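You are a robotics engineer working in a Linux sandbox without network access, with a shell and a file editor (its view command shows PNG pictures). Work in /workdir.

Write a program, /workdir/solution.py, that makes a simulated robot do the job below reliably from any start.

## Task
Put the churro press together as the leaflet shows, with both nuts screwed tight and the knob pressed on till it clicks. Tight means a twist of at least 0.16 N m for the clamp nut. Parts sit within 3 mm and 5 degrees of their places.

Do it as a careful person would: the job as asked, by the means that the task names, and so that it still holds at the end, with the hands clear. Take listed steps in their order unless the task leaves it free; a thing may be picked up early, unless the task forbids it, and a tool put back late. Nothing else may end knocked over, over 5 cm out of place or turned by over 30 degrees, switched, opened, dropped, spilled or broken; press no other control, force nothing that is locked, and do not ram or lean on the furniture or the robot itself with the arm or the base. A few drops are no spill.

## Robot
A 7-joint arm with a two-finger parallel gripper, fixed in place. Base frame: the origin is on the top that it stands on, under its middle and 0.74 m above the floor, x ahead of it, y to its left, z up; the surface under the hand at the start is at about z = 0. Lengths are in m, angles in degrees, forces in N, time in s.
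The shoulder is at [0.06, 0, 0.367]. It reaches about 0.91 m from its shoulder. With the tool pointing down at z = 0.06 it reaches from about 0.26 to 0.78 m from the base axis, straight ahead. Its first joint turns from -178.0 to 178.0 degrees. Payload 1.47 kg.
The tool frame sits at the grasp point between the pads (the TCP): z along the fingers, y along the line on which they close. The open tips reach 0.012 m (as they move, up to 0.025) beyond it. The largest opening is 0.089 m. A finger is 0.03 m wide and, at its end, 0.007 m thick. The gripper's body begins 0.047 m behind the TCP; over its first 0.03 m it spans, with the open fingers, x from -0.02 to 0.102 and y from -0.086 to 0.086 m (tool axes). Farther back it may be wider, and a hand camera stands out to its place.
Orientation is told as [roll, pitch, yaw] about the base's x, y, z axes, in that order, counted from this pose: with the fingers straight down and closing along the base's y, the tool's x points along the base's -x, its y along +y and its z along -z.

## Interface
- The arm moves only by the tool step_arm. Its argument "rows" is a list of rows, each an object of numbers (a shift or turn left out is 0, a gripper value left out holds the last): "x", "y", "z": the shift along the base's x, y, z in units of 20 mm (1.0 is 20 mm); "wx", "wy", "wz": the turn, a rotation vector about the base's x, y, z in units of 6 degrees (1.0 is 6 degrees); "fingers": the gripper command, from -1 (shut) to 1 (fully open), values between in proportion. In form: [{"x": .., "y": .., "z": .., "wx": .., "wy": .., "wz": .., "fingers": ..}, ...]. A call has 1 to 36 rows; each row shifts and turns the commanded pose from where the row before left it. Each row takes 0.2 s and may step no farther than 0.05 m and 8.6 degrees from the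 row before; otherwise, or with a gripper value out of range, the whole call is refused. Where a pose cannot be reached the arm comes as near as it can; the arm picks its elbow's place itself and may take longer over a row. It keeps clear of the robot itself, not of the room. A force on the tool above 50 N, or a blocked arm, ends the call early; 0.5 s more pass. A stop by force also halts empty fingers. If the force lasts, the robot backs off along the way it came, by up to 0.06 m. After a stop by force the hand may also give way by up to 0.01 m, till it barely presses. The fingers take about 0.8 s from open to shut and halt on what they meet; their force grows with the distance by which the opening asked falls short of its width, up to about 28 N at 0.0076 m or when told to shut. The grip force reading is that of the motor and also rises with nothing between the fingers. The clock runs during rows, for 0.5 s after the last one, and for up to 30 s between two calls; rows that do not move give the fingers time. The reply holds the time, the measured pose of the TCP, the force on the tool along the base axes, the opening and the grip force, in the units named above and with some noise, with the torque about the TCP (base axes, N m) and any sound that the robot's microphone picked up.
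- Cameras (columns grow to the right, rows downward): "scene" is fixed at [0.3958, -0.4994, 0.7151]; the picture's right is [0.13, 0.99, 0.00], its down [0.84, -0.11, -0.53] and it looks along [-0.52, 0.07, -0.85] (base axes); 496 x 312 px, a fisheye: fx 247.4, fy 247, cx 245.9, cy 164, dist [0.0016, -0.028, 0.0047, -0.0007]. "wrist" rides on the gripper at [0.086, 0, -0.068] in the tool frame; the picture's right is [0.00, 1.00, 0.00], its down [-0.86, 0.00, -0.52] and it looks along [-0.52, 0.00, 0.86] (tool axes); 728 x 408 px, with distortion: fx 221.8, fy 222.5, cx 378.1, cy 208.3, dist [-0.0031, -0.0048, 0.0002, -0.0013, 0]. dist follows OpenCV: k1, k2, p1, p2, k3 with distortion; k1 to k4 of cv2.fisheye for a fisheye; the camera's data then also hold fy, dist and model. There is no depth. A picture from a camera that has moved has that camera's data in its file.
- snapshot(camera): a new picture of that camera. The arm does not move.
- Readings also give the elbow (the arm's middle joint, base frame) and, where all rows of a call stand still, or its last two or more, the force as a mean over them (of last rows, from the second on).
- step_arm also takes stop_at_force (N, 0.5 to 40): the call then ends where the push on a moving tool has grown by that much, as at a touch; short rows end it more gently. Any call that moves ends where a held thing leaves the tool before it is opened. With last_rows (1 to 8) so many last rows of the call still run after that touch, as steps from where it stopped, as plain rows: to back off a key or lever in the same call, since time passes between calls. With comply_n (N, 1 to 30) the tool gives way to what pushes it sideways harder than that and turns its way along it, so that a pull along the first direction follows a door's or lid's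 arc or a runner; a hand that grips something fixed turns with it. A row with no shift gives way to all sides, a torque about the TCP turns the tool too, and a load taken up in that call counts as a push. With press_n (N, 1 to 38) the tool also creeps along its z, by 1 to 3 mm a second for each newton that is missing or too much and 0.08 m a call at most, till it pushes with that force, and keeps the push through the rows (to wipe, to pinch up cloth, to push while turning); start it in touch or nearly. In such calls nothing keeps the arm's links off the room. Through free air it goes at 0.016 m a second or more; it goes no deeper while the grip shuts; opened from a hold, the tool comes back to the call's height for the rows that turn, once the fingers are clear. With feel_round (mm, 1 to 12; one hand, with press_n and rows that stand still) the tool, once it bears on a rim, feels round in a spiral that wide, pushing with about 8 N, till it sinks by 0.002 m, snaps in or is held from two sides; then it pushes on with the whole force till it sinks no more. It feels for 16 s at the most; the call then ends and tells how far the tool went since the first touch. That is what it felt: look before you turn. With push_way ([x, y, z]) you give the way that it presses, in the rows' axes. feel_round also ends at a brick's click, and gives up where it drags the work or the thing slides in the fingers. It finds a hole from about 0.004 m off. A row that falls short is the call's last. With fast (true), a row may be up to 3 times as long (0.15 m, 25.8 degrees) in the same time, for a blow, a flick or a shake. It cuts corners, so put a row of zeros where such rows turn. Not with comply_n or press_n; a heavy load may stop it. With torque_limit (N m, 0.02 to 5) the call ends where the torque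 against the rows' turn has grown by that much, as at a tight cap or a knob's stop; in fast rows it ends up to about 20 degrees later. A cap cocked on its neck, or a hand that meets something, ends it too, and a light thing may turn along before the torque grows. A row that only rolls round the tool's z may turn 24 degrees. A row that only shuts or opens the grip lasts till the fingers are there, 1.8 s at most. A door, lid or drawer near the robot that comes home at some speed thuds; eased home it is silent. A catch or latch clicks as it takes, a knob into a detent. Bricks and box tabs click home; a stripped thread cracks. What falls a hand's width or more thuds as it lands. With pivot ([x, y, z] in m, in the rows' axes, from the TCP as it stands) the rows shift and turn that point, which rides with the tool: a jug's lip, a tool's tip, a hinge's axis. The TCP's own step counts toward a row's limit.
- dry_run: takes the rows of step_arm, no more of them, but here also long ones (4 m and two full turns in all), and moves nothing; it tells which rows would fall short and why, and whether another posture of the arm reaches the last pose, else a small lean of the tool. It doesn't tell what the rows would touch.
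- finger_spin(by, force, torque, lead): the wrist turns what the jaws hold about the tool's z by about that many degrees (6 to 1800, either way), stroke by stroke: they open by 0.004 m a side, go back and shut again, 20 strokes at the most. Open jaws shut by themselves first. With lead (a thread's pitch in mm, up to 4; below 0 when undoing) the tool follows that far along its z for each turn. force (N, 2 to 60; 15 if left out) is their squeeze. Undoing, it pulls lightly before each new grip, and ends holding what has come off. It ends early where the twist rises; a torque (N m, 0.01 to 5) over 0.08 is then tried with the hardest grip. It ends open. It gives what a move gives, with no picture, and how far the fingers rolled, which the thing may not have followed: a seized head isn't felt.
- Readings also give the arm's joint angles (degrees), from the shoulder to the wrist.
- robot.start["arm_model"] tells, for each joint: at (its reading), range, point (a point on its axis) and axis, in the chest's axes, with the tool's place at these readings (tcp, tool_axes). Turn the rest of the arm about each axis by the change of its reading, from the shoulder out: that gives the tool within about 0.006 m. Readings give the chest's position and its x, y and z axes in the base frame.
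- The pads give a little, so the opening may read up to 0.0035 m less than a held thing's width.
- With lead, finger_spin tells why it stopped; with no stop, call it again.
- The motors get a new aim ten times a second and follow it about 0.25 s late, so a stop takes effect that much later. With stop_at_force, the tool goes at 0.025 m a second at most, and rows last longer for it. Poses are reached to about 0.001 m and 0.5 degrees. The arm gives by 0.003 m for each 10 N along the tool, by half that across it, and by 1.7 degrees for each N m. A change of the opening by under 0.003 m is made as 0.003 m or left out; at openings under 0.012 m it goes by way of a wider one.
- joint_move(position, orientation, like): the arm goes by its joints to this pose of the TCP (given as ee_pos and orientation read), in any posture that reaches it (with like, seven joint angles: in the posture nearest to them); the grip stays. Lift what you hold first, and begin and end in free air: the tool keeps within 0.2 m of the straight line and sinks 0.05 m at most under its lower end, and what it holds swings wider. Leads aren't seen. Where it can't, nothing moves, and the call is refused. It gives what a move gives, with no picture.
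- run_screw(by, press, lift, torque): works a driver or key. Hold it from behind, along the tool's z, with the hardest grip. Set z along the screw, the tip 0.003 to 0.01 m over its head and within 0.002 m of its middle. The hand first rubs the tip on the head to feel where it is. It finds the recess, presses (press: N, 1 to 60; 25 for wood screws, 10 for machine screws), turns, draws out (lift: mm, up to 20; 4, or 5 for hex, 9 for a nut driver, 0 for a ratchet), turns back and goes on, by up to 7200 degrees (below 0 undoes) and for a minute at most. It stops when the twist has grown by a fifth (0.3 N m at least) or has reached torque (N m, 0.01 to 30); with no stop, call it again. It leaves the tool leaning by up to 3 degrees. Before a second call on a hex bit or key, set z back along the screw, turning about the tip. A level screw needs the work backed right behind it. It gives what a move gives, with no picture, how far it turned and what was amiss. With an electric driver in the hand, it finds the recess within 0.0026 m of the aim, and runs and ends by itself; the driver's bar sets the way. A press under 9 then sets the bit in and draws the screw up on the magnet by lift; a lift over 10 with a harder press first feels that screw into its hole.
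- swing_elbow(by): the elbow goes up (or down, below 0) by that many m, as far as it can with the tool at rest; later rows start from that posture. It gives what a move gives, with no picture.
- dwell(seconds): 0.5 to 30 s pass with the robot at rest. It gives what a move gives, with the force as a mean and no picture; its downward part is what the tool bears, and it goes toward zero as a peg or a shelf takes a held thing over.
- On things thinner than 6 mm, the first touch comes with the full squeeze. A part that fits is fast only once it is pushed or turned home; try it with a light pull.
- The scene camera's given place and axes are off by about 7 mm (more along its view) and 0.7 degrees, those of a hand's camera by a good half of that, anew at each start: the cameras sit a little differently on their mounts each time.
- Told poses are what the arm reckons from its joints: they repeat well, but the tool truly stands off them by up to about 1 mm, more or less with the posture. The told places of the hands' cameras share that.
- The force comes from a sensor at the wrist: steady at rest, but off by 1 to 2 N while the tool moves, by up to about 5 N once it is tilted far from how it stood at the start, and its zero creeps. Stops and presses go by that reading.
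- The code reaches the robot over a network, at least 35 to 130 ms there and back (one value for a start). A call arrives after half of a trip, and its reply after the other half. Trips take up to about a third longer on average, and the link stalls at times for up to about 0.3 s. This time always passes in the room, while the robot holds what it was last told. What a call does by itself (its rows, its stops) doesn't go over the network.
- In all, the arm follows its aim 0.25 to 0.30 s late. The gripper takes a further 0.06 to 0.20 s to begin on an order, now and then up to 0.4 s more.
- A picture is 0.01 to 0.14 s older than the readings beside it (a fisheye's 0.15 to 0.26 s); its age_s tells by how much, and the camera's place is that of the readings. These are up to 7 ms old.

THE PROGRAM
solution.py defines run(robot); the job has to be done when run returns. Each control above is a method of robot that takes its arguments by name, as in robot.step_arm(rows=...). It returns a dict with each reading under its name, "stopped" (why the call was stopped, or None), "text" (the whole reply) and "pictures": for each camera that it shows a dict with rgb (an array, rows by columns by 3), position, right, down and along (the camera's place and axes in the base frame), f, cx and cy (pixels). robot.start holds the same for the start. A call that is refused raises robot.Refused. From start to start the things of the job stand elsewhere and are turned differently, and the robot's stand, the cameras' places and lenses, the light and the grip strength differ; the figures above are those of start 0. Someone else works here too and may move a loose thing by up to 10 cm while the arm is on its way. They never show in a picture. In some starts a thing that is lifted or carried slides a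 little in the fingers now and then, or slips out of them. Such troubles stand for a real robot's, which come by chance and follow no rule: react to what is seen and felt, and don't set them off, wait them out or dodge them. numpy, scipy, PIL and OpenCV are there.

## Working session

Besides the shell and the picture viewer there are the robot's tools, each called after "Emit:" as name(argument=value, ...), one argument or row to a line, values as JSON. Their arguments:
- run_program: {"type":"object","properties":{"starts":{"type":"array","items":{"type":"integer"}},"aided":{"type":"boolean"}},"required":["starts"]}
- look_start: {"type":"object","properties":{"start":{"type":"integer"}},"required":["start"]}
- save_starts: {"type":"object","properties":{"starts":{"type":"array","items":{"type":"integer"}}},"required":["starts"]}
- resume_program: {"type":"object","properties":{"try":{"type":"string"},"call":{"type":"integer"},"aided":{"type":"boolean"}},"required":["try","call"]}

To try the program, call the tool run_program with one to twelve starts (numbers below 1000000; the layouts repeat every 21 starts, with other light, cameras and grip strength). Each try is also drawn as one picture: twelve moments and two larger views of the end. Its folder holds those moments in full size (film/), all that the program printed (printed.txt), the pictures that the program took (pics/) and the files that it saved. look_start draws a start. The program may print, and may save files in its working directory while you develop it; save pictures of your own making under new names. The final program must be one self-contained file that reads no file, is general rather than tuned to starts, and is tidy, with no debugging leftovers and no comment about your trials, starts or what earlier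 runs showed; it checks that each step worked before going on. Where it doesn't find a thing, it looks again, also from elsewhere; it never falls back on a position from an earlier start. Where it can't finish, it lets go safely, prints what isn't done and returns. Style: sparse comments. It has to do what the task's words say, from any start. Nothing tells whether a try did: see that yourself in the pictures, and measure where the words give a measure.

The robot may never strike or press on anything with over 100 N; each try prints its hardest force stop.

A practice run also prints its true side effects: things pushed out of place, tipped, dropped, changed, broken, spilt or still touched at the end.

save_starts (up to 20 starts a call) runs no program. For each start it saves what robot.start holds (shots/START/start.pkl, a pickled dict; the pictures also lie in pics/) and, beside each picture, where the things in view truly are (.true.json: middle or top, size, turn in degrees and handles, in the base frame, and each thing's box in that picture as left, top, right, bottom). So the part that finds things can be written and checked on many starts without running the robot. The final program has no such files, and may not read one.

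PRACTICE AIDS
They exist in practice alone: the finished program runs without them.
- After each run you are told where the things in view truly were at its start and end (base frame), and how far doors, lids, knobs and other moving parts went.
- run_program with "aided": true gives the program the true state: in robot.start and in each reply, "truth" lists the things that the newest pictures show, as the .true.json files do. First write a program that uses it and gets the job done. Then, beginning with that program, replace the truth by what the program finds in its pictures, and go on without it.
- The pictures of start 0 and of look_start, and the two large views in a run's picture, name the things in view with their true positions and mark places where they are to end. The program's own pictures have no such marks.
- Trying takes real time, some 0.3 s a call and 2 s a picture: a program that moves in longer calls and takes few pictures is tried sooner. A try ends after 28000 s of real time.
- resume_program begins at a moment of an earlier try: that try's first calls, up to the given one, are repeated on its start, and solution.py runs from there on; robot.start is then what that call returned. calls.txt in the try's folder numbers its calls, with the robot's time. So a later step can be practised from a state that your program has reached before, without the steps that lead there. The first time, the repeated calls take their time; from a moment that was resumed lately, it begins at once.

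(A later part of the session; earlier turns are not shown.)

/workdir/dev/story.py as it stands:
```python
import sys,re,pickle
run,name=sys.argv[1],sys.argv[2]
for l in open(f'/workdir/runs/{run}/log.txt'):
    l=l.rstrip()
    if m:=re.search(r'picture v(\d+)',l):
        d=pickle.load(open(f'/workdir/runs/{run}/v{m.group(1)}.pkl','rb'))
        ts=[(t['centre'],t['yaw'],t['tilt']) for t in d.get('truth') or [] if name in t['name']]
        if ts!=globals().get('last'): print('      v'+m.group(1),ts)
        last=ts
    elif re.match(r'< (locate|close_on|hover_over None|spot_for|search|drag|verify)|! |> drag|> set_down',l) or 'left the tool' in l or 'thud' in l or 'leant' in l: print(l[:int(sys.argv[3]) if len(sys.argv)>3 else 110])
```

Emit:
run_program(
  starts=[314,315,320,335,336,337,338,339],
  aided=true,
)

```text
start 314: the program ran to its end; ended at 3080 s after 1553 calls; force stops 0; side effects: none; picture: runs/059_start314/film.png
truly, at the start (base frame, m): press stand middle [0.289, -0.179, 0.122], turned -86.0 degrees; drip pan middle [0.305, 0.025, 0.009], turned -66.0 degrees; bridge plate middle [0.173, 0.049, 0.006], turned -105.0 degrees; nozzle holder middle [0.171, 0.262, 0.022], turned 21.0 degrees; star nozzle middle [0.322, 0.17, 0.019], turned 127.0 degrees; seal ring middle [0.397, 0.261, 0.004], turned -83.0 degrees; dough barrel middle [0.447, -0.061, 0.055], turned 172.0 degrees; dough plunger middle [0.41, -0.206, 0.076], turned -163.0 degrees; guide bar middle [0.187, -0.518, 0.007], turned -81.0 degrees; stop collar middle [0.264, -0.385, 0.006], turned 46.0 degrees; clamp nut middle [0.409, 0.184, 0.008], turned 167.0 degrees; clamp nut middle [0.127, -0.258, 0.008], turned -3.0 degrees; palm knob middle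 [0.04, -0.293, 0.017], turned 15.0 degrees; nozzle rest middle [0.405, 0.04, 0.016], turned 90.0 degrees; churro press leaflet middle [0.597, 0.083, 0.133], turned -90.0 degrees
truly, at the end (base frame, m): press stand middle [0.288, -0.179, 0.122], turned -86.0 degrees; drip pan middle [0.287, -0.179, 0.024], turned -87.0 degrees; bridge plate middle [0.288, -0.178, 0.081], turned 94.0 degrees; nozzle holder middle [0.289, -0.178, 0.095], turned -85.0 degrees; dough barrel middle [0.289, -0.178, 0.163], turned 176.0 degrees; guide bar middle [0.288, -0.179, 0.225], turned -86.0 degrees; stop collar middle [0.288, -0.179, 0.238], turned -5.0 degrees; clamp nut middle [0.284, -0.101, 0.24], turned 176.0 degrees; clamp nut middle [0.293, -0.257, 0.24], turned 69.0 degrees; palm knob middle [0.289, -0.178, 0.265], turned 166.0 degrees
drill pan 0.002 -0.071 0.09
Setback with the pan: drill.
drill first nut -0.081 -0.044 0.29
Setback with the first nut: drill.
Setback with the first nut: the first nut could not be taken.
Setback with the first nut: the first nut could not be taken.
Setback with the first nut: the arm met something on its way down.
Setback with the first nut: the arm met something on its way down.
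Setback with the first nut: there is no room to take the first nut.
drill collar 0.121 -0.047 0.28
Setback with the collar: drill.
drill knob 0.127 -0.074 0.22
Setback with the knob: drill.
The churro press is put together.

start 315: the program ran to its end; ended at 2510 s after 1299 calls; force stops 0; side effects: none; picture: runs/059_start315/film.png
truly, at the start (base frame, m): press stand middle [0.278, -0.367, 0.122], turned 69.0 degrees; drip pan middle [0.289, -0.157, 0.009], turned -82.0 degrees; bridge plate middle [0.19, -0.118, 0.006], turned -80.0 degrees; nozzle holder middle [0.315, -0.005, 0.022], turned 0.0 degrees; star nozzle middle [0.395, -0.057, 0.019], turned -44.0 degrees; seal ring middle [0.333, 0.091, 0.004], turned -134.0 degrees; dough barrel middle [0.0, -0.453, 0.055], turned -7.0 degrees; dough plunger middle [0.607, -0.525, 0.076], turned 150.0 degrees; guide bar middle [0.287, -0.542, 0.007], turned 0.0 degrees; stop collar middle [0.213, -0.631, 0.006], turned -161.0 degrees; clamp nut middle [0.173, 0.064, 0.008], turned -139.0 degrees; clamp nut middle [0.183, -0.694, 0.008], turned -103.0 degrees; palm knob middle [0.436, -0.705, 0.017], turned 167.0 degrees; churro press leaflet middle [0.567, -0.067, 0.133], turned -89.0 degrees; nozzle rest middle [0.405, -0.16, 0.016], turned 90.0 degrees
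truly, at the end (base frame, m): press stand middle [0.277, -0.367, 0.122], turned 69.0 degrees; drip pan middle [0.277, -0.365, 0.024], turned -111.0 degrees; bridge plate middle [0.277, -0.366, 0.081], turned -111.0 degrees; nozzle holder middle [0.278, -0.366, 0.095], turned -56.0 degrees; dough barrel middle [0.278, -0.367, 0.163], turned 33.0 degrees; dough plunger middle [0.278, -0.366, 0.184], turned 149.0 degrees; guide bar middle [0.277, -0.366, 0.225], turned 69.0 degrees; stop collar middle [0.278, -0.366, 0.238], turned -121.0 degrees; clamp nut middle [0.305, -0.294, 0.24], turned 138.0 degrees; clamp nut middle [0.249, -0.439, 0.24], turned -14.0 degrees; palm knob middle [0.278, -0.366, 0.265], turned -9.0 degrees
drill plate -0.031 -0.036 0.22
Setback with the plate: drill.
drill nozzle -0.095 -0.083 0.18
Setback with the nozzle: drill.
drill collar -0.098 -0.056 0.19
Setback with the collar: drill.
Setback with the collar: there is no room to take the collar.
Setback with the collar: there is no room to take the collar.
drill knob -0.007 -0.082 0.29
Setback with the knob: drill.
The churro press is put together.

start 320: the program ran to its end; ended at 1933 s after 953 calls; force stops 0; side effects: none; picture: runs/059_start320/film.png
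truly, at the start (base frame, m): press stand middle [0.305, -0.16, 0.122], turned -90.0 degrees; drip pan middle [0.287, 0.026, 0.009], turned 108.0 degrees; bridge plate middle [0.182, 0.129, 0.006], turned -104.0 degrees; nozzle holder middle [0.397, 0.125, 0.022], turned 163.0 degrees; star nozzle middle [0.45, -0.258, 0.019], turned -144.0 degrees; seal ring middle [0.409, 0.24, 0.004], turned 159.0 degrees; dough barrel middle [0.219, -0.339, 0.055], turned 172.0 degrees; dough plunger middle [0.52, -0.371, 0.076], turned 138.0 degrees; guide bar middle [0.199, -0.519, 0.007], turned 137.0 degrees; stop collar middle [0.326, -0.506, 0.006], turned -151.0 degrees; clamp nut middle [0.341, 0.223, 0.008], turned -86.0 degrees; clamp nut middle [0.416, -0.118, 0.008], turned -149.0 degrees; palm knob middle [0.415, -0.034, 0.017], turned -75.0 degrees; nozzle rest middle [0.405, 0.04, 0.016], turned 90.0 degrees; churro press leaflet middle [0.592, 0.04, 0.133], turned -90.0 degrees
truly, at the end (base frame, m): press stand middle [0.305, -0.16, 0.122], turned -90.0 degrees; drip pan middle [0.305, -0.16, 0.024], turned -90.0 degrees; bridge plate middle [0.305, -0.16, 0.081], turned -90.0 degrees; nozzle holder middle [0.305, -0.159, 0.095], turned -64.0 degrees; dough barrel middle [0.304, -0.159, 0.163], turned -158.0 degrees; guide bar middle [0.305, -0.16, 0.225], turned 90.0 degrees; stop collar middle [0.305, -0.16, 0.238], turned -120.0 degrees; clamp nut middle [0.305, -0.238, 0.24], turned -91.0 degrees; clamp nut middle [0.305, -0.082, 0.24], turned 42.0 degrees; palm knob middle [0.305, -0.16, 0.265], turned -104.0 degrees
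drill holder 0.012 -0.056 0.18
Setback with the holder: drill.
drill ring -0.061 -0.083 0.13
Setback with the ring: drill.
Setback with the ring: the part slipped out of the fingers.
drill plunger -0.014 0.069 0.35
Setback with the plunger: drill.
drill second nut -0.123 0.048 0.23
Setback with the second nut: drill.
The churro press is put together.

start 335: the program ran to its end; ended at 3649 s after 1996 calls; force stops 1, the hardest at 50 N; side effects: none; picture: runs/059_start335/film.png
truly, at the start (base frame, m): press stand middle [0.289, -0.179, 0.122], turned -86.0 degrees; drip pan middle [0.305, 0.025, 0.009], turned -66.0 degrees; bridge plate middle [0.173, 0.049, 0.006], turned -105.0 degrees; nozzle holder middle [0.171, 0.262, 0.022], turned 21.0 degrees; star nozzle middle [0.322, 0.17, 0.019], turned 127.0 degrees; seal ring middle [0.397, 0.261, 0.004], turned -83.0 degrees; dough barrel middle [0.447, -0.061, 0.055], turned 172.0 degrees; dough plunger middle [0.41, -0.206, 0.076], turned -163.0 degrees; guide bar middle [0.187, -0.518, 0.007], turned -81.0 degrees; stop collar middle [0.264, -0.385, 0.006], turned 46.0 degrees; clamp nut middle [0.409, 0.184, 0.008], turned 167.0 degrees; clamp nut middle [0.127, -0.258, 0.008], turned -3.0 degrees; palm knob middle [0.04, -0.293, 0.017], turned 15.0 degrees; nozzle rest middle [0.405, 0.04, 0.016], turned 90.0 degrees; churro press leaflet middle [0.597, 0.083, 0.133], turned -90.0 degrees
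truly, at the end (base frame, m): press stand middle [0.289, -0.179, 0.122], turned -86.0 degrees; drip pan middle [0.29, -0.179, 0.024], turned -86.0 degrees; bridge plate middle [0.288, -0.178, 0.081], turned -87.0 degrees; nozzle holder middle [0.289, -0.178, 0.095], turned -89.0 degrees; dough barrel middle [0.288, -0.178, 0.163], turned 178.0 degrees; dough plunger middle [0.288, -0.179, 0.184], turned -172.0 degrees; guide bar middle [0.288, -0.18, 0.225], turned -86.0 degrees; stop collar middle [0.264, -0.385, 0.006], turned 46.0 degrees; clamp nut middle [0.284, -0.101, 0.24], turned 17.0 degrees; clamp nut middle [0.294, -0.257, 0.24], turned 96.0 degrees; palm knob middle [0.04, -0.293, 0.017], turned 15.0 degrees
drill pan 0.127 -0.068 0.1
Setback with the pan: drill.
Setback with the plate: the plate could not be taken.
drill ring -0.102 -0.05 0.19
Setback with the ring: drill.
drill barrel -0.085 0.052 0.27
Setback with the barrel: drill.
Setback with the barrel: the part slipped out of the fingers.
Setback with the barrel: the part slipped out of the fingers.
drill second nut 0.095 -0.083 0.15
Setback with the second nut: drill.
Setback with the second nut: the second nut could not be taken.
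Setback with the second nut: the second nut does not stay at its place.
Setback with the second nut: there is no room to take the second nut.
Setback with the second nut: the arm met something on its way down.
Setback with the second nut: there is no room to take the second nut.
Setback with the second nut: there is no room to take the second nut.
Stopped: there is no room to take the second nut. Not fitted: second nut, collar, knob.

start 336: the program ran to its end; ended at 2029 s after 1034 calls; force stops 0; side effects: none; picture: runs/059_start336/film.png
truly, at the start (base frame, m): press stand middle [0.278, -0.367, 0.122], turned 69.0 degrees; drip pan middle [0.289, -0.157, 0.009], turned -82.0 degrees; bridge plate middle [0.19, -0.118, 0.006], turned -80.0 degrees; nozzle holder middle [0.315, -0.005, 0.022], turned 0.0 degrees; star nozzle middle [0.395, -0.057, 0.019], turned -44.0 degrees; seal ring middle [0.333, 0.091, 0.004], turned -134.0 degrees; dough barrel middle [0.0, -0.453, 0.055], turned -7.0 degrees; dough plunger middle [0.607, -0.525, 0.076], turned 150.0 degrees; guide bar middle [0.287, -0.542, 0.007], turned 0.0 degrees; stop collar middle [0.213, -0.631, 0.006], turned -161.0 degrees; clamp nut middle [0.173, 0.064, 0.008], turned -139.0 degrees; clamp nut middle [0.183, -0.694, 0.008], turned -103.0 degrees; palm knob middle [0.436, -0.705, 0.017], turned 167.0 degrees
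truly, at the end (base frame, m): press stand middle [0.282, -0.367, 0.122], turned 67.0 degrees; drip pan middle [0.281, -0.367, 0.024], turned -113.0 degrees; bridge plate middle [0.282, -0.367, 0.081], turned -114.0 degrees; nozzle holder middle [0.283, -0.367, 0.095], turned -69.0 degrees; dough barrel middle [0.284, -0.367, 0.163], turned 28.0 degrees; dough plunger middle [0.284, -0.367, 0.184], turned 136.0 degrees; guide bar middle [0.283, -0.368, 0.225], turned -113.0 degrees; stop collar middle [0.282, -0.367, 0.238], turned -145.0 degrees; clamp nut middle [0.313, -0.296, 0.24], turned 40.0 degrees; clamp nut middle [0.251, -0.439, 0.24], turned -60.0 degrees; palm knob middle [0.283, -0.367, 0.265], turned -156.0 degrees
drill nozzle 0.078 0.063 0.18
Setback with the nozzle: drill.
drill first nut 0.004 0.081 0.26
Setback with the first nut: drill.
drill second nut 0.118 0.068 0.31
Setback with the second nut: drill.
drill knob -0.005 -0.084 0.15
Setback with the knob: drill.
The churro press is put together.

start 337: the program ran to its end; ended at 1879 s after 876 calls; force stops 0; side effects: none; picture: runs/059_start337/film.png
truly, at the start (base frame, m): press stand middle [0.408, 0.029, 0.122], turned -133.0 degrees; drip pan middle [0.614, 0.191, 0.009], turned -36.0 degrees; bridge plate middle [0.513, 0.293, 0.006], turned -120.0 degrees; nozzle holder middle [0.835, 0.238, 0.022], turned 62.0 degrees; star nozzle middle [0.585, 0.011, 0.019], turned 16.0 degrees; seal ring middle [0.712, 0.222, 0.004], turned 109.0 degrees; dough barrel middle [0.5, -0.144, 0.055], turned -133.0 degrees; dough plunger middle [0.465, -0.248, 0.076], turned 97.0 degrees; guide bar middle [0.181, -0.282, 0.007], turned 111.0 degrees; stop collar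 middle [0.481, -0.047, 0.006], turned -51.0 degrees; clamp nut middle [0.762, 0.366, 0.008], turned -61.0 degrees; clamp nut middle [0.227, -0.016, 0.008], turned 56.0 degrees; palm knob middle [0.317, -0.184, 0.017], turned -81.0 degrees
truly, at the end (base frame, m): press stand middle [0.408, 0.029, 0.122], turned -133.0 degrees; drip pan middle [0.408, 0.031, 0.024], turned 47.0 degrees; bridge plate middle [0.408, 0.03, 0.081], turned 48.0 degrees; nozzle holder middle [0.409, 0.03, 0.095], turned -169.0 degrees; dough barrel middle [0.409, 0.031, 0.163], turned -53.0 degrees; guide bar middle [0.408, 0.029, 0.225], turned -133.0 degrees; stop collar middle [0.408, 0.03, 0.238], turned -80.0 degrees; clamp nut middle [0.355, -0.028, 0.24], turned -116.0 degrees; clamp nut middle [0.461, 0.086, 0.24], turned -156.0 degrees; palm knob middle [0.408, 0.03, 0.265], turned -39.0 degrees
drill pan -0.077 0.069 0.1
Setback with the pan: drill.
drill plate 0.101 0.002 0.3
Setback with the plate: drill.
drill holder 0.089 -0.054 0.18
Setback with the holder: drill.
drill barrel -0.117 -0.047 0.27
Setback with the barrel: drill.
The churro press is put together.

start 338: the program ran to its end; ended at 1741 s after 850 calls; force stops 0; side effects: none; picture: runs/059_start338/film.png
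truly, at the start (base frame, m): press stand middle [0.503, -0.044, 0.122], turned 138.0 degrees; drip pan middle [0.349, 0.115, 0.009], turned -53.0 degrees; bridge plate middle [0.232, -0.012, 0.006], turned -25.0 degrees; nozzle holder middle [0.189, 0.271, 0.022], turned -158.0 degrees; star nozzle middle [0.226, 0.353, 0.019], turned 34.0 degrees; seal ring middle [0.295, 0.227, 0.004], turned 31.0 degrees; dough barrel middle [0.578, -0.257, 0.055], turned 85.0 degrees; dough plunger middle [0.676, -0.152, 0.076], turned -47.0 degrees; guide bar middle [0.619, -0.345, 0.007], turned 55.0 degrees; stop collar middle [0.638, -0.001, 0.006], turned -109.0 degrees; clamp nut middle [0.315, 0.318, 0.008], turned 2.0 degrees; clamp nut middle [0.343, -0.237, 0.008], turned 35.0 degrees; palm knob middle [0.82, -0.299, 0.017], turned 112.0 degrees; churro press leaflet middle [0.537, 0.296, 0.133], turned -46.0 degrees; nozzle rest middle [0.4, 0.173, 0.016], turned 135.0 degrees
truly, at the end (base frame, m): press stand middle [0.503, -0.044, 0.122], turned 138.0 degrees; drip pan middle [0.503, -0.043, 0.024], turned -42.0 degrees; bridge plate middle [0.503, -0.044, 0.081], turned -42.0 degrees; nozzle holder middle [0.503, -0.043, 0.095], turned 127.0 degrees; dough barrel middle [0.503, -0.042, 0.163], turned 105.0 degrees; guide bar middle [0.503, -0.044, 0.225], turned -42.0 degrees; stop collar middle [0.504, -0.043, 0.238], turned -115.0 degrees; clamp nut middle [0.445, 0.008, 0.24], turned -128.0 degrees; clamp nut middle [0.56, -0.096, 0.24], turned 119.0 degrees; palm knob middle [0.503, -0.043, 0.265], turned 165.0 degrees
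drill plate -0.039 0.055 0.15
Setback with the plate: drill.
drill ring -0.113 -0.067 0.19
Setback with the ring: drill.
drill bar 0.052 0.047 0.29
Setback with the bar: drill.
drill first nut 0.094 -0.059 0.26
Setback with the first nut: drill.
The churro press is put together.

start 339: the program ran to its end; ended at 2063 s after 1076 calls; force stops 0; side effects: none; picture: runs/059_start339/film.png
truly, at the start (base frame, m): press stand middle [0.478, 0.041, 0.122], turned -139.0 degrees; drip pan middle [0.737, 0.147, 0.009], turned -158.0 degrees; bridge plate middle [0.489, 0.313, 0.006], turned -159.0 degrees; nozzle holder middle [0.623, 0.225, 0.022], turned 121.0 degrees; star nozzle middle [0.637, 0.405, 0.019], turned 22.0 degrees; seal ring middle [0.711, 0.36, 0.004], turned 74.0 degrees; dough barrel middle [0.538, -0.142, 0.055], turned -68.0 degrees; dough plunger middle [0.373, -0.122, 0.076], turned 28.0 degrees; guide bar middle [0.299, -0.216, 0.007], turned -42.0 degrees; stop collar middle [0.543, -0.234, 0.006], turned -150.0 degrees; clamp nut middle [0.565, -0.02, 0.008], turned 47.0 degrees; clamp nut middle [0.258, -0.022, 0.008], turned 31.0 degrees; palm knob middle [0.364, -0.376, 0.017], turned -111.0 degrees; nozzle rest middle [0.668, 0.095, 0.016], turned 45.0 degrees; churro press leaflet middle [0.818, 0.006, 0.133], turned -136.0 degrees
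truly, at the end (base frame, m): press stand middle [0.478, 0.041, 0.122], turned -139.0 degrees; drip pan middle [0.478, 0.042, 0.024], turned -138.0 degrees; bridge plate middle [0.478, 0.042, 0.081], turned -138.0 degrees; nozzle holder middle [0.478, 0.041, 0.095], turned 108.0 degrees; dough barrel middle [0.478, 0.041, 0.163], turned 24.0 degrees; guide bar middle [0.478, 0.041, 0.225], turned 41.0 degrees; stop collar middle [0.479, 0.041, 0.238], turned -118.0 degrees; clamp nut middle [0.536, 0.093, 0.24], turned 154.0 degrees; clamp nut middle [0.419, -0.011, 0.24], turned -127.0 degrees; palm knob middle [0.479, 0.041, 0.265], turned -55.0 degrees; nozzle rest middle [0.668, 0.095, 0.016], turned 45.0 degrees
drill pan 0.022 -0.059 0.1
Setback with the pan: drill.
drill ring -0.121 0.022 0.19
Setback with the ring: drill.
drill barrel -0.113 -0.07 0.27
Setback with the barrel: drill.
drill first nut -0.104 0.059 0.29
Setback with the first nut: drill.
The churro press is put together.
```

```bash
cd /workdir; f=runs/059_start335/log.txt; grep -n "< verify\|> verify\|50 N\|above" $f | cut -c1-220 | tail -14; python3 dev/story.py 059_start335 plate 120 | sed -n 1,45p
```

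```text
2797:   #1971 step_ 7 t 3625.7 [0.3794, -0.0462, 0.3374] [-0.1, -0.1, 97.6] F [1.2, 1.9, -0.7] M [-0.27, 0.15, -0.03] op 0.0887 0.0 J [-1, -30, -6, 143, -3, 67, 77] ['stops so far: 3, the hardest at 50 N']
2798:   #1972 step_ 7 t 3627.7 [0.3128, -0.1953, 0.3106] [0.1, -0.4, 43.6] F [1.1, 1.6, -1.0] M [-0.21, 0.13, -0.03] op 0.0887 0.1 J [-22, -30, -15, 146, -8, 63, 106] ['stops so far: 3, the hardest at 50 N']
2799:   #1973 joint t 3628.8 [0.3133, -0.1956, 0.3094] [-0.2, -0.1, 43.7] F [1.5, 1.9, -0.4] M [-0.25, 0.19, -0.03] op 0.0887 0.1 J [-38, -29, 0, 147, 0, 62, 99] ['stops so far: 3, the hardest at 50 N']
2800:   #1974 step_ 2 t 3629.8 [0.2906, -0.1783, 0.3098] [-0.2, -0.1, 43.7] F [1.2, 1.7, -0.4] M [-0.23, 0.15, -0.04] op 0.0887 0.1 J [-38, -36, 0, 151, 0, 64, 99] ['stops so far: 3, the hardest at 50 N']
2801:   #1975 step_ 2 6 t 3630.9 [0.2907, -0.1783, 0.3098] [-0.2, -0.1, 43.7] F [1.2, 1.6, -0.4] M [-0.21, 0.15, -0.04] op 0.0887 0.2 J [-38, -36, 0, 151, 0, 64, 99] ['stops so far: 3, the hardest at 50 N']
2803:   #1977 step_ 14 t 3634.4 [0.2904, -0.178, 0.3096] [-0.2, -0.2, 143.6] F [0.9, 1.5, -0.6] M [-0.2, 0.11, -0.03] op 0.0887 0.0 J [-16, -37, -19, 151, -12, 66, 10] ['stops so far: 3, the hardest at 50 N']
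2804:   #1978 joint t 3635.6 [0.2905, -0.1781, 0.31] [0.1, 0.2, 143.5] F [1.0, 1.5, -0.1] M [-0.2, 0.13, -0.04] op 0.0887 0.0 J [-36, -36, -1, 151, -1, 64, 0] ['stops so far: 3, the hardest at 50 N']
2805:   #1979 step_ 2 6 t 3636.6 [0.2905, -0.178, 0.3101] [0.1, 0.2, 143.5] F [0.9, 1.5, -0.1] M [-0.19, 0.11, -0.04] op 0.0887 0.1 J [-36, -36, -1, 151, -1, 64, 0] ['stops so far: 3, the hardest at 50 N']
2807:   #1981 step_ 12 t 3639.8 [0.2908, -0.1778, 0.3101] [0.1, -0.2, -136.5] F [1.4, 1.8, -0.3] M [-0.24, 0.17, -0.03] op 0.0887 0.0 J [-19, -37, -16, 151, -11, 65, -71] ['stops so far: 3, the hardest at 50 N']
2808:   #1982 joint t 3640.9 [0.2908, -0.178, 0.3097] [0.1, -0.2, -136.6] F [0.9, 1.7, -0.2] M [-0.22, 0.1, -0.03] op 0.0887 0.0 J [-37, -35, 0, 151, 0, 64, -81] ['stops so far: 3, the hardest at 50 N']
2809:   #1983 step_ 2 6 t 3641.9 [0.2908, -0.178, 0.3098] [0.1, -0.2, -136.6] F [0.9, 1.7, -0.1] M [-0.23, 0.1, -0.03] op 0.0887 0.1 J [-37, -35, 0, 151, 0, 64, -81] ['stops so far: 3, the hardest at 50 N']
2818:   #1985 step_ 5 t 3647.1 [0.2903, -0.1777, 0.3602] [0.2, -0.2, -136.6] F [1.3, 1.7, -0.7] M [-0.22, 0.15, -0.03] op 0.0887 0.2 J [-37, -37, -1, 144, -1, 73, -80] ['stops so far: 3, the hardest at 50 N']
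2819:   #1986 step_ 4 t 3648.5 [0.3214, -0.2014, 0.42] [-0.1, 0.0, -136.6] F [1.2, 1.8, -0.6] M [-0.25, 0.15, -0.03] op 0.0887 0.0 J [-36, -29, -2, 129, -1, 80, -80] ['stops so far: 3, the hardest at 50 N']
2820:   #1987 step_ 1 t 3649.3 [0.3212, -0.2013, 0.4198] [-0.1, 0.0, -136.6] F [1.1, 1.9, -0.7] M [-0.27, 0.13, -0.02] op 0.0887 0.1 J [-36, -29, -2, 129, -1, 80, -80] ['stops so far: 3, the hardest at 50 N']
      v000 [([0.173, 0.049, 0.006], -105.0, 0)]
< locate <304.4 25.6 0.0 h113.5 t0.0>
< close_on True <0.6 26.8 31.4 h-0.1 t179.6>
< search True
< locate <364.7 -45.3 0.0 h97.9 t0.0>
< close_on True <-0.3 43.3 35.8 h89.8 t179.6>
> set_down
< spot_for_held (<527.0 -219.8 35.5 h158.1 t179.6> ((<359.1 -2.3 79.1 h-172.3 t179.9> <359.1 -2.3 119.1 h-172.3 t179.9> 
< locate <502.5 -256.3 0.0 h67.9 t0.0>
< close_on True <0.4 -26.0 32.0 h0.0 t179.9>
< verify True
> drag plate
      v029 [([0.175, 0.049, 0.006], -106.0, 0)]
< drag None
< hover_over None
> drag plate
      v033 [([0.182, 0.024, 0.006], -109.0, 0)]
< drag None
< hover_over None
> drag plate
      v037 [([0.184, 0.028, 0.006], -110.0, 0)]
< drag None
< hover_over None
> drag plate
      v041 [([0.185, 0.005, 0.006], -110.0, 0)]
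< drag None
< hover_over None
> drag plate
      v045 [([0.203, 0.027, 0.006], -110.0, 0)]
< drag None
< hover_over None
> drag plate
      v049 [([0.204, 0.031, 0.006], -110.0, 0)]
< drag None
< hover_over None
> drag plate
      v053 [([0.199, 0.006, 0.006], -111.0, 0)]
< drag None
< hover_over None
> drag plate
< drag None
< hover_over None
> drag plate
      v061 [([0.191, -0.021, 0.006], -113.0, 0)]
< drag None
```

```bash
cd /workdir; f=runs/059_start335/log.txt; python3 dev/story.py 059_start335 plate 120 | sed -n 45,75p; grep -n "0, 0, -1\]" $f | cut -c1-330 | head -16; echo; for r in 059_start314 057_start314; do python3 dev/story.py $r plate 120 | sed -n 1,22p;  grep -n "0, 0, -1\]" runs/$r/log.txt | cut -c1-330 | head -3; done
```

```text
< drag None
< hover_over None
> drag plate
      v065 [([0.192, -0.016, 0.006], -113.0, 0)]
< drag None
< hover_over None
> drag plate
      v069 [([0.192, -0.018, 0.006], -113.0, 0)]
< drag None
< hover_over None
> drag plate
      v073 [([0.195, -0.004, 0.006], -113.0, 0)]
< drag None
< hover_over None
! take Failed the plate could not be taken
< search False
< search True
< locate <194.8 -4.4 0.0 h67.4 t0.0>
< close_on True <12.5 -22.6 29.2 h-180.0 t149.9>
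> set_down
< spot_for_held (<518.8 -260.2 31.5 h40.0 t149.9> ((<227.1 -10.1 76.0 h-112.6 t150.0> <227.1 -10.1 106.0 h-112.6 t150.0>
      v117 [([0.538, -0.274, 0.006], 40.0, 0)]
< locate <537.9 -273.2 0.0 h-139.7 t0.0>
< close_on True <-0.5 23.2 26.2 h0.1 t179.6>
      v120 [([0.289, -0.179, 0.275], -86.0, 1)]
      v121 [([0.289, -0.179, 0.081], -86.0, 0)]
< verify True
< locate <171.1 261.5 0.0 h-0.0 t0.0>
< close_on True <-0.7 0.4 47.0 h-113.4 t179.9>
< verify True
< locate <321.9 170.4 0.0 h-0.0 t0.0>
249:   #177 step_ 17 5 [0, 0, -1] 15 t 297.1 [0.1801, 0.1162, 0.04] [0.4, -20.3, 164.9] F [0.7, 0.9, 0.7] M [-0.07, 0.02, 0.03] op 0.0 21.1 J [29, 12, 11, 170, 55, 17, 0] ["stop 3: FORCE lies on the row's line, as far along as the tool got"]
292:   #216 step_ 17 5 [0, 0, -1] 15 t 359.9 [0.1875, 0.0539, 0.04] [0.2, -20.2, -179.9] F [-0.1, -0.3, 1.0] M [-0.07, 0.04, 0.02] op 0.0 21.2 J [25, 11, -1, 174, 30, 16, -7] ["stop 13: FORCE lies on the row's line, as far along as the tool got"]
325:   #245 step_ 17 5 [0, 0, -1] 15 t 421.2 [0.1953, 0.0667, 0.0399] [0.1, -19.8, 179.9] F [0.6, 0.3, -0.1] M [-0.05, 0.06, 0.02] op 0.0 22.7 J [8, 11, 14, 173, 18, 15, 4] ["stop 6: FORCE lies on the row's line, as far along as the tool got"]
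359:   #275 step_ 17 5 [0, 0, -1] 15 t 483.4 [0.1874, 0.0256, 0.0398] [-0.2, -19.9, -150.0] F [0.0, -0.4, 1.1] M [-0.01, -0.04, 0.0] op 0.0 21.4 J [17, 10, -5, 176, -22, 14, 4] ["stop 12: FORCE lies on the row's line, as far along as the tool got"]
391:   #303 step_ 17 5 [0, 0, -1] 15 t 547.6 [0.2272, 0.0749, 0.0399] [0.0, -19.9, -165.0] F [-0.1, -2.4, 4.9] M [-0.13, -0.01, 0.0] op 0.0 22.2 J [11, 13, 9, 167, 0, 20, 6] 
425:   #333 step_ 17 5 [0, 0, -1] 15 t 610.4 [0.211, 0.0716, 0.039] [-0.2, -9.8, -164.9] F [0.3, 0.4, 0.0] M [-0.05, 0.03, 0.01] op 0.0061 0.1 J [17, 11, 9, 177, 10, 2, 1] ['stops so far: 1, the hardest at 50 N', "stop 5: FORCE lies on the row's line, as far along as the tool got"]
459:   #363 step_ 17 5 [0, 0, -1] 15 t 673.9 [0.2005, 0.0269, 0.0386] [0.1, -10.0, -150.1] F [0.2, 0.2, 0.4] M [-0.03, 0.03, 0.02] op 0.0 20.6 J [31, 12, -28, 180, -39, -2, 12] ['stops so far: 2, the hardest at 50 N', "stop 17: the arm was blocked (arm near the robot's body); the commanded pose is now the measured one"]
494:   #394 step_ 17 5 [0, 0, -1] 15 t 736.8 [0.2142, 0.0551, 0.0387] [0.0, -10.2, -149.9] F [0.5, 0.1, -0.1] M [-0.02, 0.08, 0.01] op 0.0 22.4 J [22, 11, -10, 176, -31, 2, 12] ['stops so far: 2, the hardest at 50 N', "stop 3: FORCE lies on the row's line, as far along as the tool got"]
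526:   #422 step_ 17 5 [0, 0, -1] 15 t 797.4 [0.2037, 0.0174, 0.0385] [-0.3, -9.8, -149.9] F [0.4, 0.2, 0.4] M [-0.02, 0.04, 0.0] op 0.0 21.4 J [29, 12, -30, 179, -40, -2, 9] ['stops so far: 3, the hardest at 50 N', "stop 15: the arm was blocked (arm near the robot's body); the commanded pose is now the measured one"]
562:   #454 step_ 26 5 [0, 0, -1] 15 t 863.6 [0.209, 0.0305, 0.0399] [0.0, -19.8, -179.9] F [0.4, 0.6, 1.3] M [0.0, -0.01, 0.01] op 0.0 22.4 J [-3, 11, 10, 173, 2, 16, 6] ['stops so far: 3, the hardest at 50 N', "stop 9: FORCE lies on the row's line, as far along as the tool got"]
596:   #484 step_ 17 5 [0, 0, -1] 15 t 923.0 [0.1926, -0.0007, 0.0398] [0.0, -19.8, -164.7] F [-0.4, 0.4, 1.3] M [-0.01, -0.05, 0.01] op 0.0 23.1 J [-2, 10, -1, 176, -24, 14, 6] ['stops so far: 3, the hardest at 50 N', "stop 3: FORCE lies on the row's line, as far along as the tool got"]
630:   #514 step_ 36 5 [0, 0, -1] 15 t 987.7 [0.2053, 0.0426, 0.0401] [0.1, -19.8, 179.9] F [0.7, 1.2, 2.8] M [-0.03, -0.07, 0.03] op 0.0 22.3 J [-3, 11, 14, 173, 4, 16, 8] ['stops so far: 3, the hardest at 50 N', "stop 15: FORCE lies on the row's line, as far along as the tool got"]
2556:   #1766 step_ 26 5 [0, 0, -1] 15 t 3343.6 [0.3073, -0.291, 0.038] [-30.3, -0.2, -179.5] F [0.8, 1.4, 0.8] M [-0.18, 0.1, 0.05] op 0.0 22.4 J [-58, 36, 1, 121, 19, 51, -74] ['stops so far: 3, the hardest at 50 N', "stop 4: FORCE lies on the row's line, as far along as the tool got"]

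      v000 [([0.173, 0.049, 0.006], -105.0, 0)]
< locate <304.2 24.9 0.0 h113.5 t0.0>
< close_on True <-1.2 26.6 29.3 h0.0 t179.9>
< search True
< locate <363.3 -169.5 0.0 h88.9 t0.0>
< hover_over None
< locate <360.1 -171.5 18.0 h88.8 t180.0>
< hover_over None
> drag pan
< drag None
< hover_over None
< locate <390.3 -131.8 0.0 h91.1 t0.0>
< close_on False <-1.2 26.6 29.3 h0.0 t179.9>
< locate <389.7 -131.9 0.0 h91.2 t0.0>
< close_on True <6.6 25.0 36.2 h-3.3 t165.3>
> set_down
< spot_for_held (<557.1 -264.0 31.3 h-3.2 t165.3> ((<421.0 -130.2 76.8 h91.2 t165.2> <421.0 -130.2 116.8 h91.2 t165.2> <
< locate <557.7 -232.9 0.0 h-3.4 t0.0>
< close_on True <-0.4 26.6 30.1 h0.0 t179.6>
< verify True
< locate <173.8 47.0 0.0 h74.7 t0.0>
      v043 [([0.174, 0.048, 0.01], -105.0, 8)]
180:   #128 step_ 17 5 [0, 0, -1] 15 t 245.2 [0.3885, -0.1043, 0.0403] [-0.3, -10.1, 75.0] F [-0.8, -1.4, 3.9] M [0.06, -0.03, 0.01] op 0.0 21.4 J [-27, 22, 9, 150, 37, 11, 50] 
1368:   #797 step_ 17 5 [0, 0, -1] 15 t 1508.1 [0.5564, -0.2487, 0.0368] [0.0, -0.2, 150.0] F [-0.4, -0.3, -0.2] M [0.02, -0.05, 0.01] op 0.0 23.1 J [-33, 44, 6, 106, -9, 31, 9] 
2083:   #1311 step_ 17 5 [0, 0, -1] 15 t 2675.4 [0.218, 0.031, 0.0483] [-38.0, -0.1, -90.2] F [-0.7, -0.4, -0.1] M [0.04, -0.08, -0.03] op 0.0 21.2 J [3, 20, 4, 156, 4, 42, -88] 
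      v000 [([0.173, 0.049, 0.006], -105.0, 0)]
< locate <304.2 25.0 0.0 h113.6 t0.0>
< close_on True <-0.7 26.6 31.0 h0.1 t179.7>
< search True
< locate <215.2 -207.4 0.0 h84.9 t0.0>
< close_on True <-0.7 -26.4 38.6 h0.3 t179.8>
> set_down
< spot_for_held (<33.6 -432.2 38.5 h93.2 t179.8> ((<188.5 -205.4 83.3 h85.2 t179.9> <188.5 -205.4 123.3 h85.2 t179.9> <1
< locate <59.2 -435.2 0.0 h93.5 t0.0>
< close_on True <-0.1 26.5 30.2 h0.0 t179.8>
< verify True
< locate <173.6 47.7 0.0 h74.6 t0.0>
      v033 [([0.174, 0.048, 0.007], -104.0, 1)]
< close_on True <12.1 -20.6 34.6 h-177.4 t157.3>
> set_down
< spot_for_held (<486.2 -303.3 32.1 h62.5 t157.3> ((<220.5 40.5 78.1 h-105.4 t157.3> <220.5 40.5 108.1 h-105.4 t157.3> <
      v034 [([0.51, -0.316, 0.006], 64.0, 0)]
< locate <510.1 -315.7 0.0 h-115.7 t0.0>
< close_on True <0.1 -22.9 24.8 h-179.9 t179.8>
      v037 [([0.289, -0.179, 0.274], 94.0, 0)]
      v038 [([0.288, -0.18, 0.082], 94.0, 0)]
      v039 [([0.288, -0.18, 0.081], 94.0, 0)]
1183:   #692 step_ 16 5 [0, 0, -1] 15 t 1327.4 [0.4305, -0.0975, 0.0252] [10.0, 0.0, 90.1] F [-0.3, -0.3, -0.1] M [0.04, -0.06, 0.0] op 0.0 16.4 J [-8, 30, -6, 136, 2, 24, 76] ["stop 16: FORCE lies on the row's line, as far along as the tool got"]
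1226:   #725 step_ 22 5 [0, 0, -1] 15 t 1398.0 [0.4372, -0.1941, 0.0293] [-0.2, -30.1, -179.7] F [-3.0, 3.1, 7.7] M [0.05, -0.01, 0.02] op 0.0 22.2 J [-21, 44, -1, 108, -12, 57, -13] 
1258:   #753 step_ 16 5 [0, 0, -1] 15 t 1457.7 [0.4217, -0.0659, 0.0253] [10.1, 0.2, 90.0] F [-3.0, -2.4, 6.6] M [0.04, 0.0, 0.05] op 0.0 22.5 J [-12, 29, 1, 139, -7, 23, 86] 
```

```bash
cd /workdir; f=runs/059_start335/log.txt; sed -n 228,256p $f | cut -c1-300; echo ...; sed -n 412,426p $f | cut -c1-420; echo ...; sed -n 450,461p $f | cut -c1-420
```

```text
   #157 step_ 1 t 266.4 [0.3069, -0.2196, 0.4203] [0.1, 0.2, 93.9] F [0.4, 0.0, -0.3] M [-0.01, 0.06, 0.01] op 0.0887 0.1 J [-29, -30, -10, 129, -5, 80, 50] 
   #158 joint t 267.5 [0.3069, -0.2187, 0.42] [0.1, 0.1, 94.0] F [0.4, 0.4, -0.3] M [-0.08, 0.05, 0.01] op 0.0887 0.1 J [-41, -29, 0, 129, 0, 80, 45] 
   #159 dry would fall short: row 18 (row 18: the arm would meet the robot's body; short by 0.015 m and 0.0 degrees; no clear posture reaches the last pose from here; it do
   #160 dry would fall short: row 18 (row 18: the arm would meet the robot's body; short by 0.016 m and 0.0 degrees; no clear posture reaches the last pose from here; it do
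   #161 dry would fall short: row 20 (row 20: the arm would meet the robot's body; short by 0.015 m and 0.0 degrees; no clear posture reaches the last pose from here; it do
   #162 dry would fall short: row 20 (row 20: the arm would meet the robot's body; short by 0.012 m and 0.0 degrees; no clear posture reaches the last pose from here; it do
   #163 dry would fall short: row 17 (row 17: the arm would meet the robot's body; short by 0.036 m and 0.0 degrees; no clear posture reaches the last pose from here; it do
   #164 dry would fall short: row 18 (row 18: the arm would meet the robot's body; short by 0.033 m and 0.0 degrees; no clear posture reaches the last pose from here; it do
   #165 dry would fall short: row 19 (row 19: the arm would meet the robot's body; short by 0.036 m and 0.0 degrees; no clear posture reaches the last pose from here; it do
   #166 dry would fall short: row 17 (row 17: the arm would meet the robot's body; short by 0.02 m and 0.0 degrees; no clear posture reaches the last pose from here; it doe
   #167 dry would fall short: row 19 (row 19: the arm would meet the robot's body; short by 0.015 m and 0.0 degrees; no clear posture reaches the last pose from here; it do
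   #168 dry would fall short: row 19 (row 19: the arm would meet the robot's body; short by 0.017 m and 0.0 degrees; no clear posture reaches the last pose from here; it do
> drag plate
   #169 dry every row is in reach
   #170 step_ 5 t 275.9 [0.3824, -0.047, 0.3614] [-0.7, -8.4, 123.6] F [0.0, -0.1, 0.1] M [0.0, -0.01, 0.01] op 0.0887 0.1 J [-25, -25, 10, 134, 11, 77, 38] 
   #171 step_ 5 t 277.8 [0.3517, 0.1358, 0.3031] [-0.4, -16.7, 153.3] F [0.2, 0.0, 0.0] M [-0.01, 0.02, 0.01] op 0.0887 0.1 J [-8, -19, 23, 138, 19, 74, 32] 
   #172 joint t 279.1 [0.352, 0.1355, 0.3031] [-0.4, -16.7, 153.2] F [0.0, 0.4, -0.1] M [-0.05, -0.01, 0.03] op 0.0887 0.1 J [16, -18, 1, 138, 12, 72, 38] 
   #173 step_ 7 t 281.1 [0.2331, 0.1357, 0.2798] [0.1, -19.9, 165.0] F [0.3, 0.3, -0.1] M [-0.05, 0.03, 0.02] op 0.0887 0.0 J [21, -36, 4, 156, 15, 77, 33] 
   #174 step_ 1 t 282.7 [0.2332, 0.1358, 0.2797] [0.1, -20.0, 164.9] F [0.3, 0.4, -0.2] M [-0.06, 0.04, 0.03] op 0.0 20.9 J [21, -36, 4, 156, 15, 77, 33] 
   #175 step_ 8 6 t 292.6 [0.1912, 0.112, 0.0724] [0.1, -19.9, 164.9] F [0.1, 0.3, -0.2] M [-0.04, 0.02, 0.02] op 0.0 21.4 J [29, 0, 5, 173, 37, 25, 12] 
   #176 step_ 19 3 t 296.0 [0.1782, 0.1156, 0.0399] [0.2, -19.9, 164.9] F [-0.2, -0.2, 0.9] M [-0.03, -0.03, 0.01] op 0.0 21.4 J [29, 12, 12, 171, 57, 17, -2] ["stop 14: FORCE lies on the row's line, as far along as the tool got"]
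   #177 step_ 17 5 [0, 0, -1] 15 t 297.1 [0.1801, 0.1162, 0.04] [0.4, -20.3, 164.9] F [0.7, 0.9, 0.7] M [-0.07, 0.02, 0.03] op 0.0 21.1 J [29, 12, 11, 170, 55, 17, 0] ["stop 3: FORCE lies on the row's line, as far along as the tool got"]
   #178 step_ 4 t 298.5 [0.1999, 0.1097, 0.0961] [0.3, -20.2, 164.9] F [-0.3, -0.1, -0.6] M [0.02, -0.02, -0.01] op 0.0 21.8 J [26, -8, 2, 174, 26, 32, 19] 
   #179 step_ 5 t 300.1 [0.2002, 0.1107, 0.1463] [0.3, -20.2, 164.9] F [0.0, 0.2, -0.3] M [-0.03, 0.01, 0.01] op 0.0 20.8 J [23, -24, 3, 173, 19, 48, 26] 
   #180 step_ 12 t 303.2 [0.3194, 0.2046, 0.42] [0.2, -0.1, 165.1] F [0.3, 0.4, -0.2] M [-0.07, 0.03, 0.0] op 0.0 21.0 J [20, -30, 14, 128, 7, 81, 46] 
   #181 step_ 1 t 305.0 [0.3194, 0.2045, 0.4198] [0.2, -0.1, 165.1] F [0.2, 0.6, 0.0] M [-0.11, 0.01, 0.0] op 0.0887 0.1 J [20, -30, 14, 129, 7, 81, 46] 
   #182 joint t 306.3 [0.3199, 0.2037, 0.4197] [0.1, -0.1, 164.9] F [0.5, 0.2, 0.0] M [-0.05, 0.06, 0.0] op 0.0887 0.0 J [38, -29, 0, 129, 0, 80, 53] 
   #183 step_ 13 t 309.5 [0.29, 0.0984, 0.3097] [0.0, 0.0, 73.2] F [0.1, 0.5, -0.3] M [-0.08, 0.0, 0.01] op 0.0887 0.0 J [12, -46, 9, 157, 7, 69, 123] 
   #184 step_ 2 6 t 310.5 [0.2901, 0.0985, 0.3098] [0.0, 0.0, 73.3] F [0.1, 0.4, -0.3] M [-0.07, 0.01, 0.01] op 0.0887 0.0 J [12, -46, 9, 157, 7, 69, 123] 
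...
   #324 step_ 2 6 t 580.3 [0.3068, 0.042, 0.31] [0.1, 0.1, -40.3] F [0.6, 0.5, 0.3] M [-0.08, 0.08, 0.0] op 0.0887 0.0 J [11, -46, -2, 157, -1, 69, -129] 
   #325 picture v048
< drag None
< hover_over None
> hover_over plate ()
> drag plate
   #326 dry every row is in reach
   #327 step_ 14 t 590.9 [0.2677, 0.0734, 0.2858] [-4.1, -6.8, -137.3] F [0.7, 0.6, 0.3] M [-0.1, 0.07, 0.01] op 0.0887 0.1 J [-10, -48, 25, 158, 18, 76, -42] 
   #328 joint t 592.2 [0.2674, 0.0738, 0.287] [-4.0, -6.7, -137.0] F [0.4, 0.2, 0.1] M [-0.03, 0.04, 0.0] op 0.0887 0.0 J [19, -44, 0, 159, 1, 73, -24] 
   #329 step_ 5 t 593.9 [0.2632, 0.0839, 0.2798] [-0.2, -9.8, -164.9] F [0.2, 0.3, -0.1] M [-0.05, 0.02, 0.01] op 0.0887 0.1 J [13, -42, 8, 158, 6, 73, 1] 
   #330 step_ 1 t 595.7 [0.2631, 0.0838, 0.2797] [-0.2, -9.8, -164.9] F [0.1, 0.4, -0.1] M [-0.06, 0.0, 0.02] op 0.0 19.6 J [13, -42, 7, 158, 6, 73, 1] 
   #331 step_ 8 6 t 605.5 [0.2134, 0.0641, 0.0729] [-0.2, -9.8, -164.9] F [0.2, 0.8, 0.5] M [-0.11, 0.0, 0.02] op 0.0 20.1 J [15, -5, 10, 180, 10, 15, -1] 
   #332 step_ 19 3 t 608.9 [0.2085, 0.0631, 0.039] [-0.2, -9.7, -164.9] F [0.7, 0.3, 0.7] M [-0.03, 0.06, 0.01] op 0.0061 0.1 J [16, 11, 9, 178, 9, 1, 0] ['stops so far: 1, the hardest at 50 N', 'stop 14: the force on the tool passed its limit at 50 N (the readings are from after the stop); the commanded pose is now the measured one']
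   #333 step_ 17 5 [0, 0, -1] 15 t 610.4 [0.211, 0.0716, 0.039] [-0.2, -9.8, -164.9] F [0.3, 0.4, 0.0] M [-0.05, 0.03, 0.01] op 0.0061 0.1 J [17, 11, 9, 177, 10, 2, 1] ['stops so far: 1, the hardest at 50 N', "stop 5: FORCE lies on the row's line, as far along as the tool got"]
   #334 step_ 4 t 611.8 [0.2204, 0.0736, 0.0982] [-0.2, -9.7, -164.9] F [0.5, 0.2, 0.0] M [-0.03, 0.06, 0.0] op 0.0061 0.0 J [16, -15, 11, 179, 12, 25, 0] ['stops so far: 1, the hardest at 50 N']
...
> hover_over plate ()
> drag plate
   #356 dry every row is in reach
   #357 step_ 14 t 652.2 [0.2615, 0.0888, 0.2845] [-2.9, -7.7, -128.8] F [0.2, 0.4, 0.4] M [-0.05, 0.02, 0.02] op 0.0884 0.0 J [-2, -47, 24, 158, 15, 75, -43] ['stops so far: 1, the hardest at 50 N']
   #358 joint t 653.6 [0.2615, 0.089, 0.2852] [-3.0, -7.7, -128.6] F [0.6, 0.3, 0.1] M [-0.05, 0.08, 0.02] op 0.0884 0.1 J [24, -43, 0, 158, -1, 73, -26] ['stops so far: 1, the hardest at 50 N']
   #359 step_ 4 t 655.0 [0.2604, 0.091, 0.28] [0.0, -10.0, -150.1] F [0.2, 0.5, 0.3] M [-0.08, 0.0, 0.02] op 0.0884 0.2 J [19, -41, 6, 158, 2, 73, -8] ['stops so far: 1, the hardest at 50 N']
   #360 step_ 1 t 656.6 [0.2604, 0.091, 0.2799] [0.0, -10.0, -150.0] F [0.1, 0.4, 0.4] M [-0.06, -0.01, 0.02] op 0.0 21.4 J [19, -41, 5, 158, 2, 73, -8] ['stops so far: 1, the hardest at 50 N']
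   #361 step_ 8 6 t 666.4 [0.2174, 0.0715, 0.0729] [0.1, -10.0, -150.1] F [0.0, 0.5, 0.2] M [-0.07, -0.01, 0.02] op 0.0 20.9 J [16, -4, 9, 179, -1, 15, -4] ['stops so far: 1, the hardest at 50 N']
   #362 step_ 19 3 t 669.8 [0.2129, 0.0681, 0.0384] [0.1, -10.0, -150.1] F [0.4, 0.1, 1.6] M [-0.04, 0.08, 0.02] op 0.0 21.7 J [24, 11, -7, 176, -25, 2, 12] ['stops so far: 1, the hardest at 50 N', "stop 14: FORCE lies on the row's line, as far along as the tool got"]
   #363 step_ 17 5 [0, 0, -1] 15 t 673.9 [0.2005, 0.0269, 0.0386] [0.1, -10.0, -150.1] F [0.2, 0.2, 0.4] M [-0.03, 0.03, 0.02] op 0.0 20.6 J [31, 12, -28, 180, -39, -2, 12] ['stops so far: 2, the hardest at 50 N', "stop 17: the arm was blocked (arm near the robot's body); the commanded pose is now the measured one"]
   #364 step_ 4 t 675.0 [0.2041, 0.0284, 0.0572] [0.0, -10.0, -150.1] F [0.3, 0.6, 0.4] M [-0.1, 0.03, 0.01] op 0.0 20.7 J [24, 1, -21, 181, -33, 8, 6] ['out of reach, approached as far as the arm can: row 2 (row 2: joint 4 at its end (1 is at the shoulder); short by 0.011 m and 0.0 degrees)', 'stops so far: 2, the hardest at 50 N']
   #365 step_ 5 t 675.8 [0.2041, 0.0284, 0.0571] [0.1, -10.0, -150.1] F [0.2, 0.6, 0.3] M [-0.09, 0.02, 0.02] op 0.0 20.8 J [24, 1, -21, 181, -33, 8, 6] ['out of reach, approached as far as the arm can: row 1 (row 1: joint 4 at its end (1 is at the shoulder); short by 0.01 m and 0.0 degrees)', 'stops so far: 2, the hardest at 50 N']
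```

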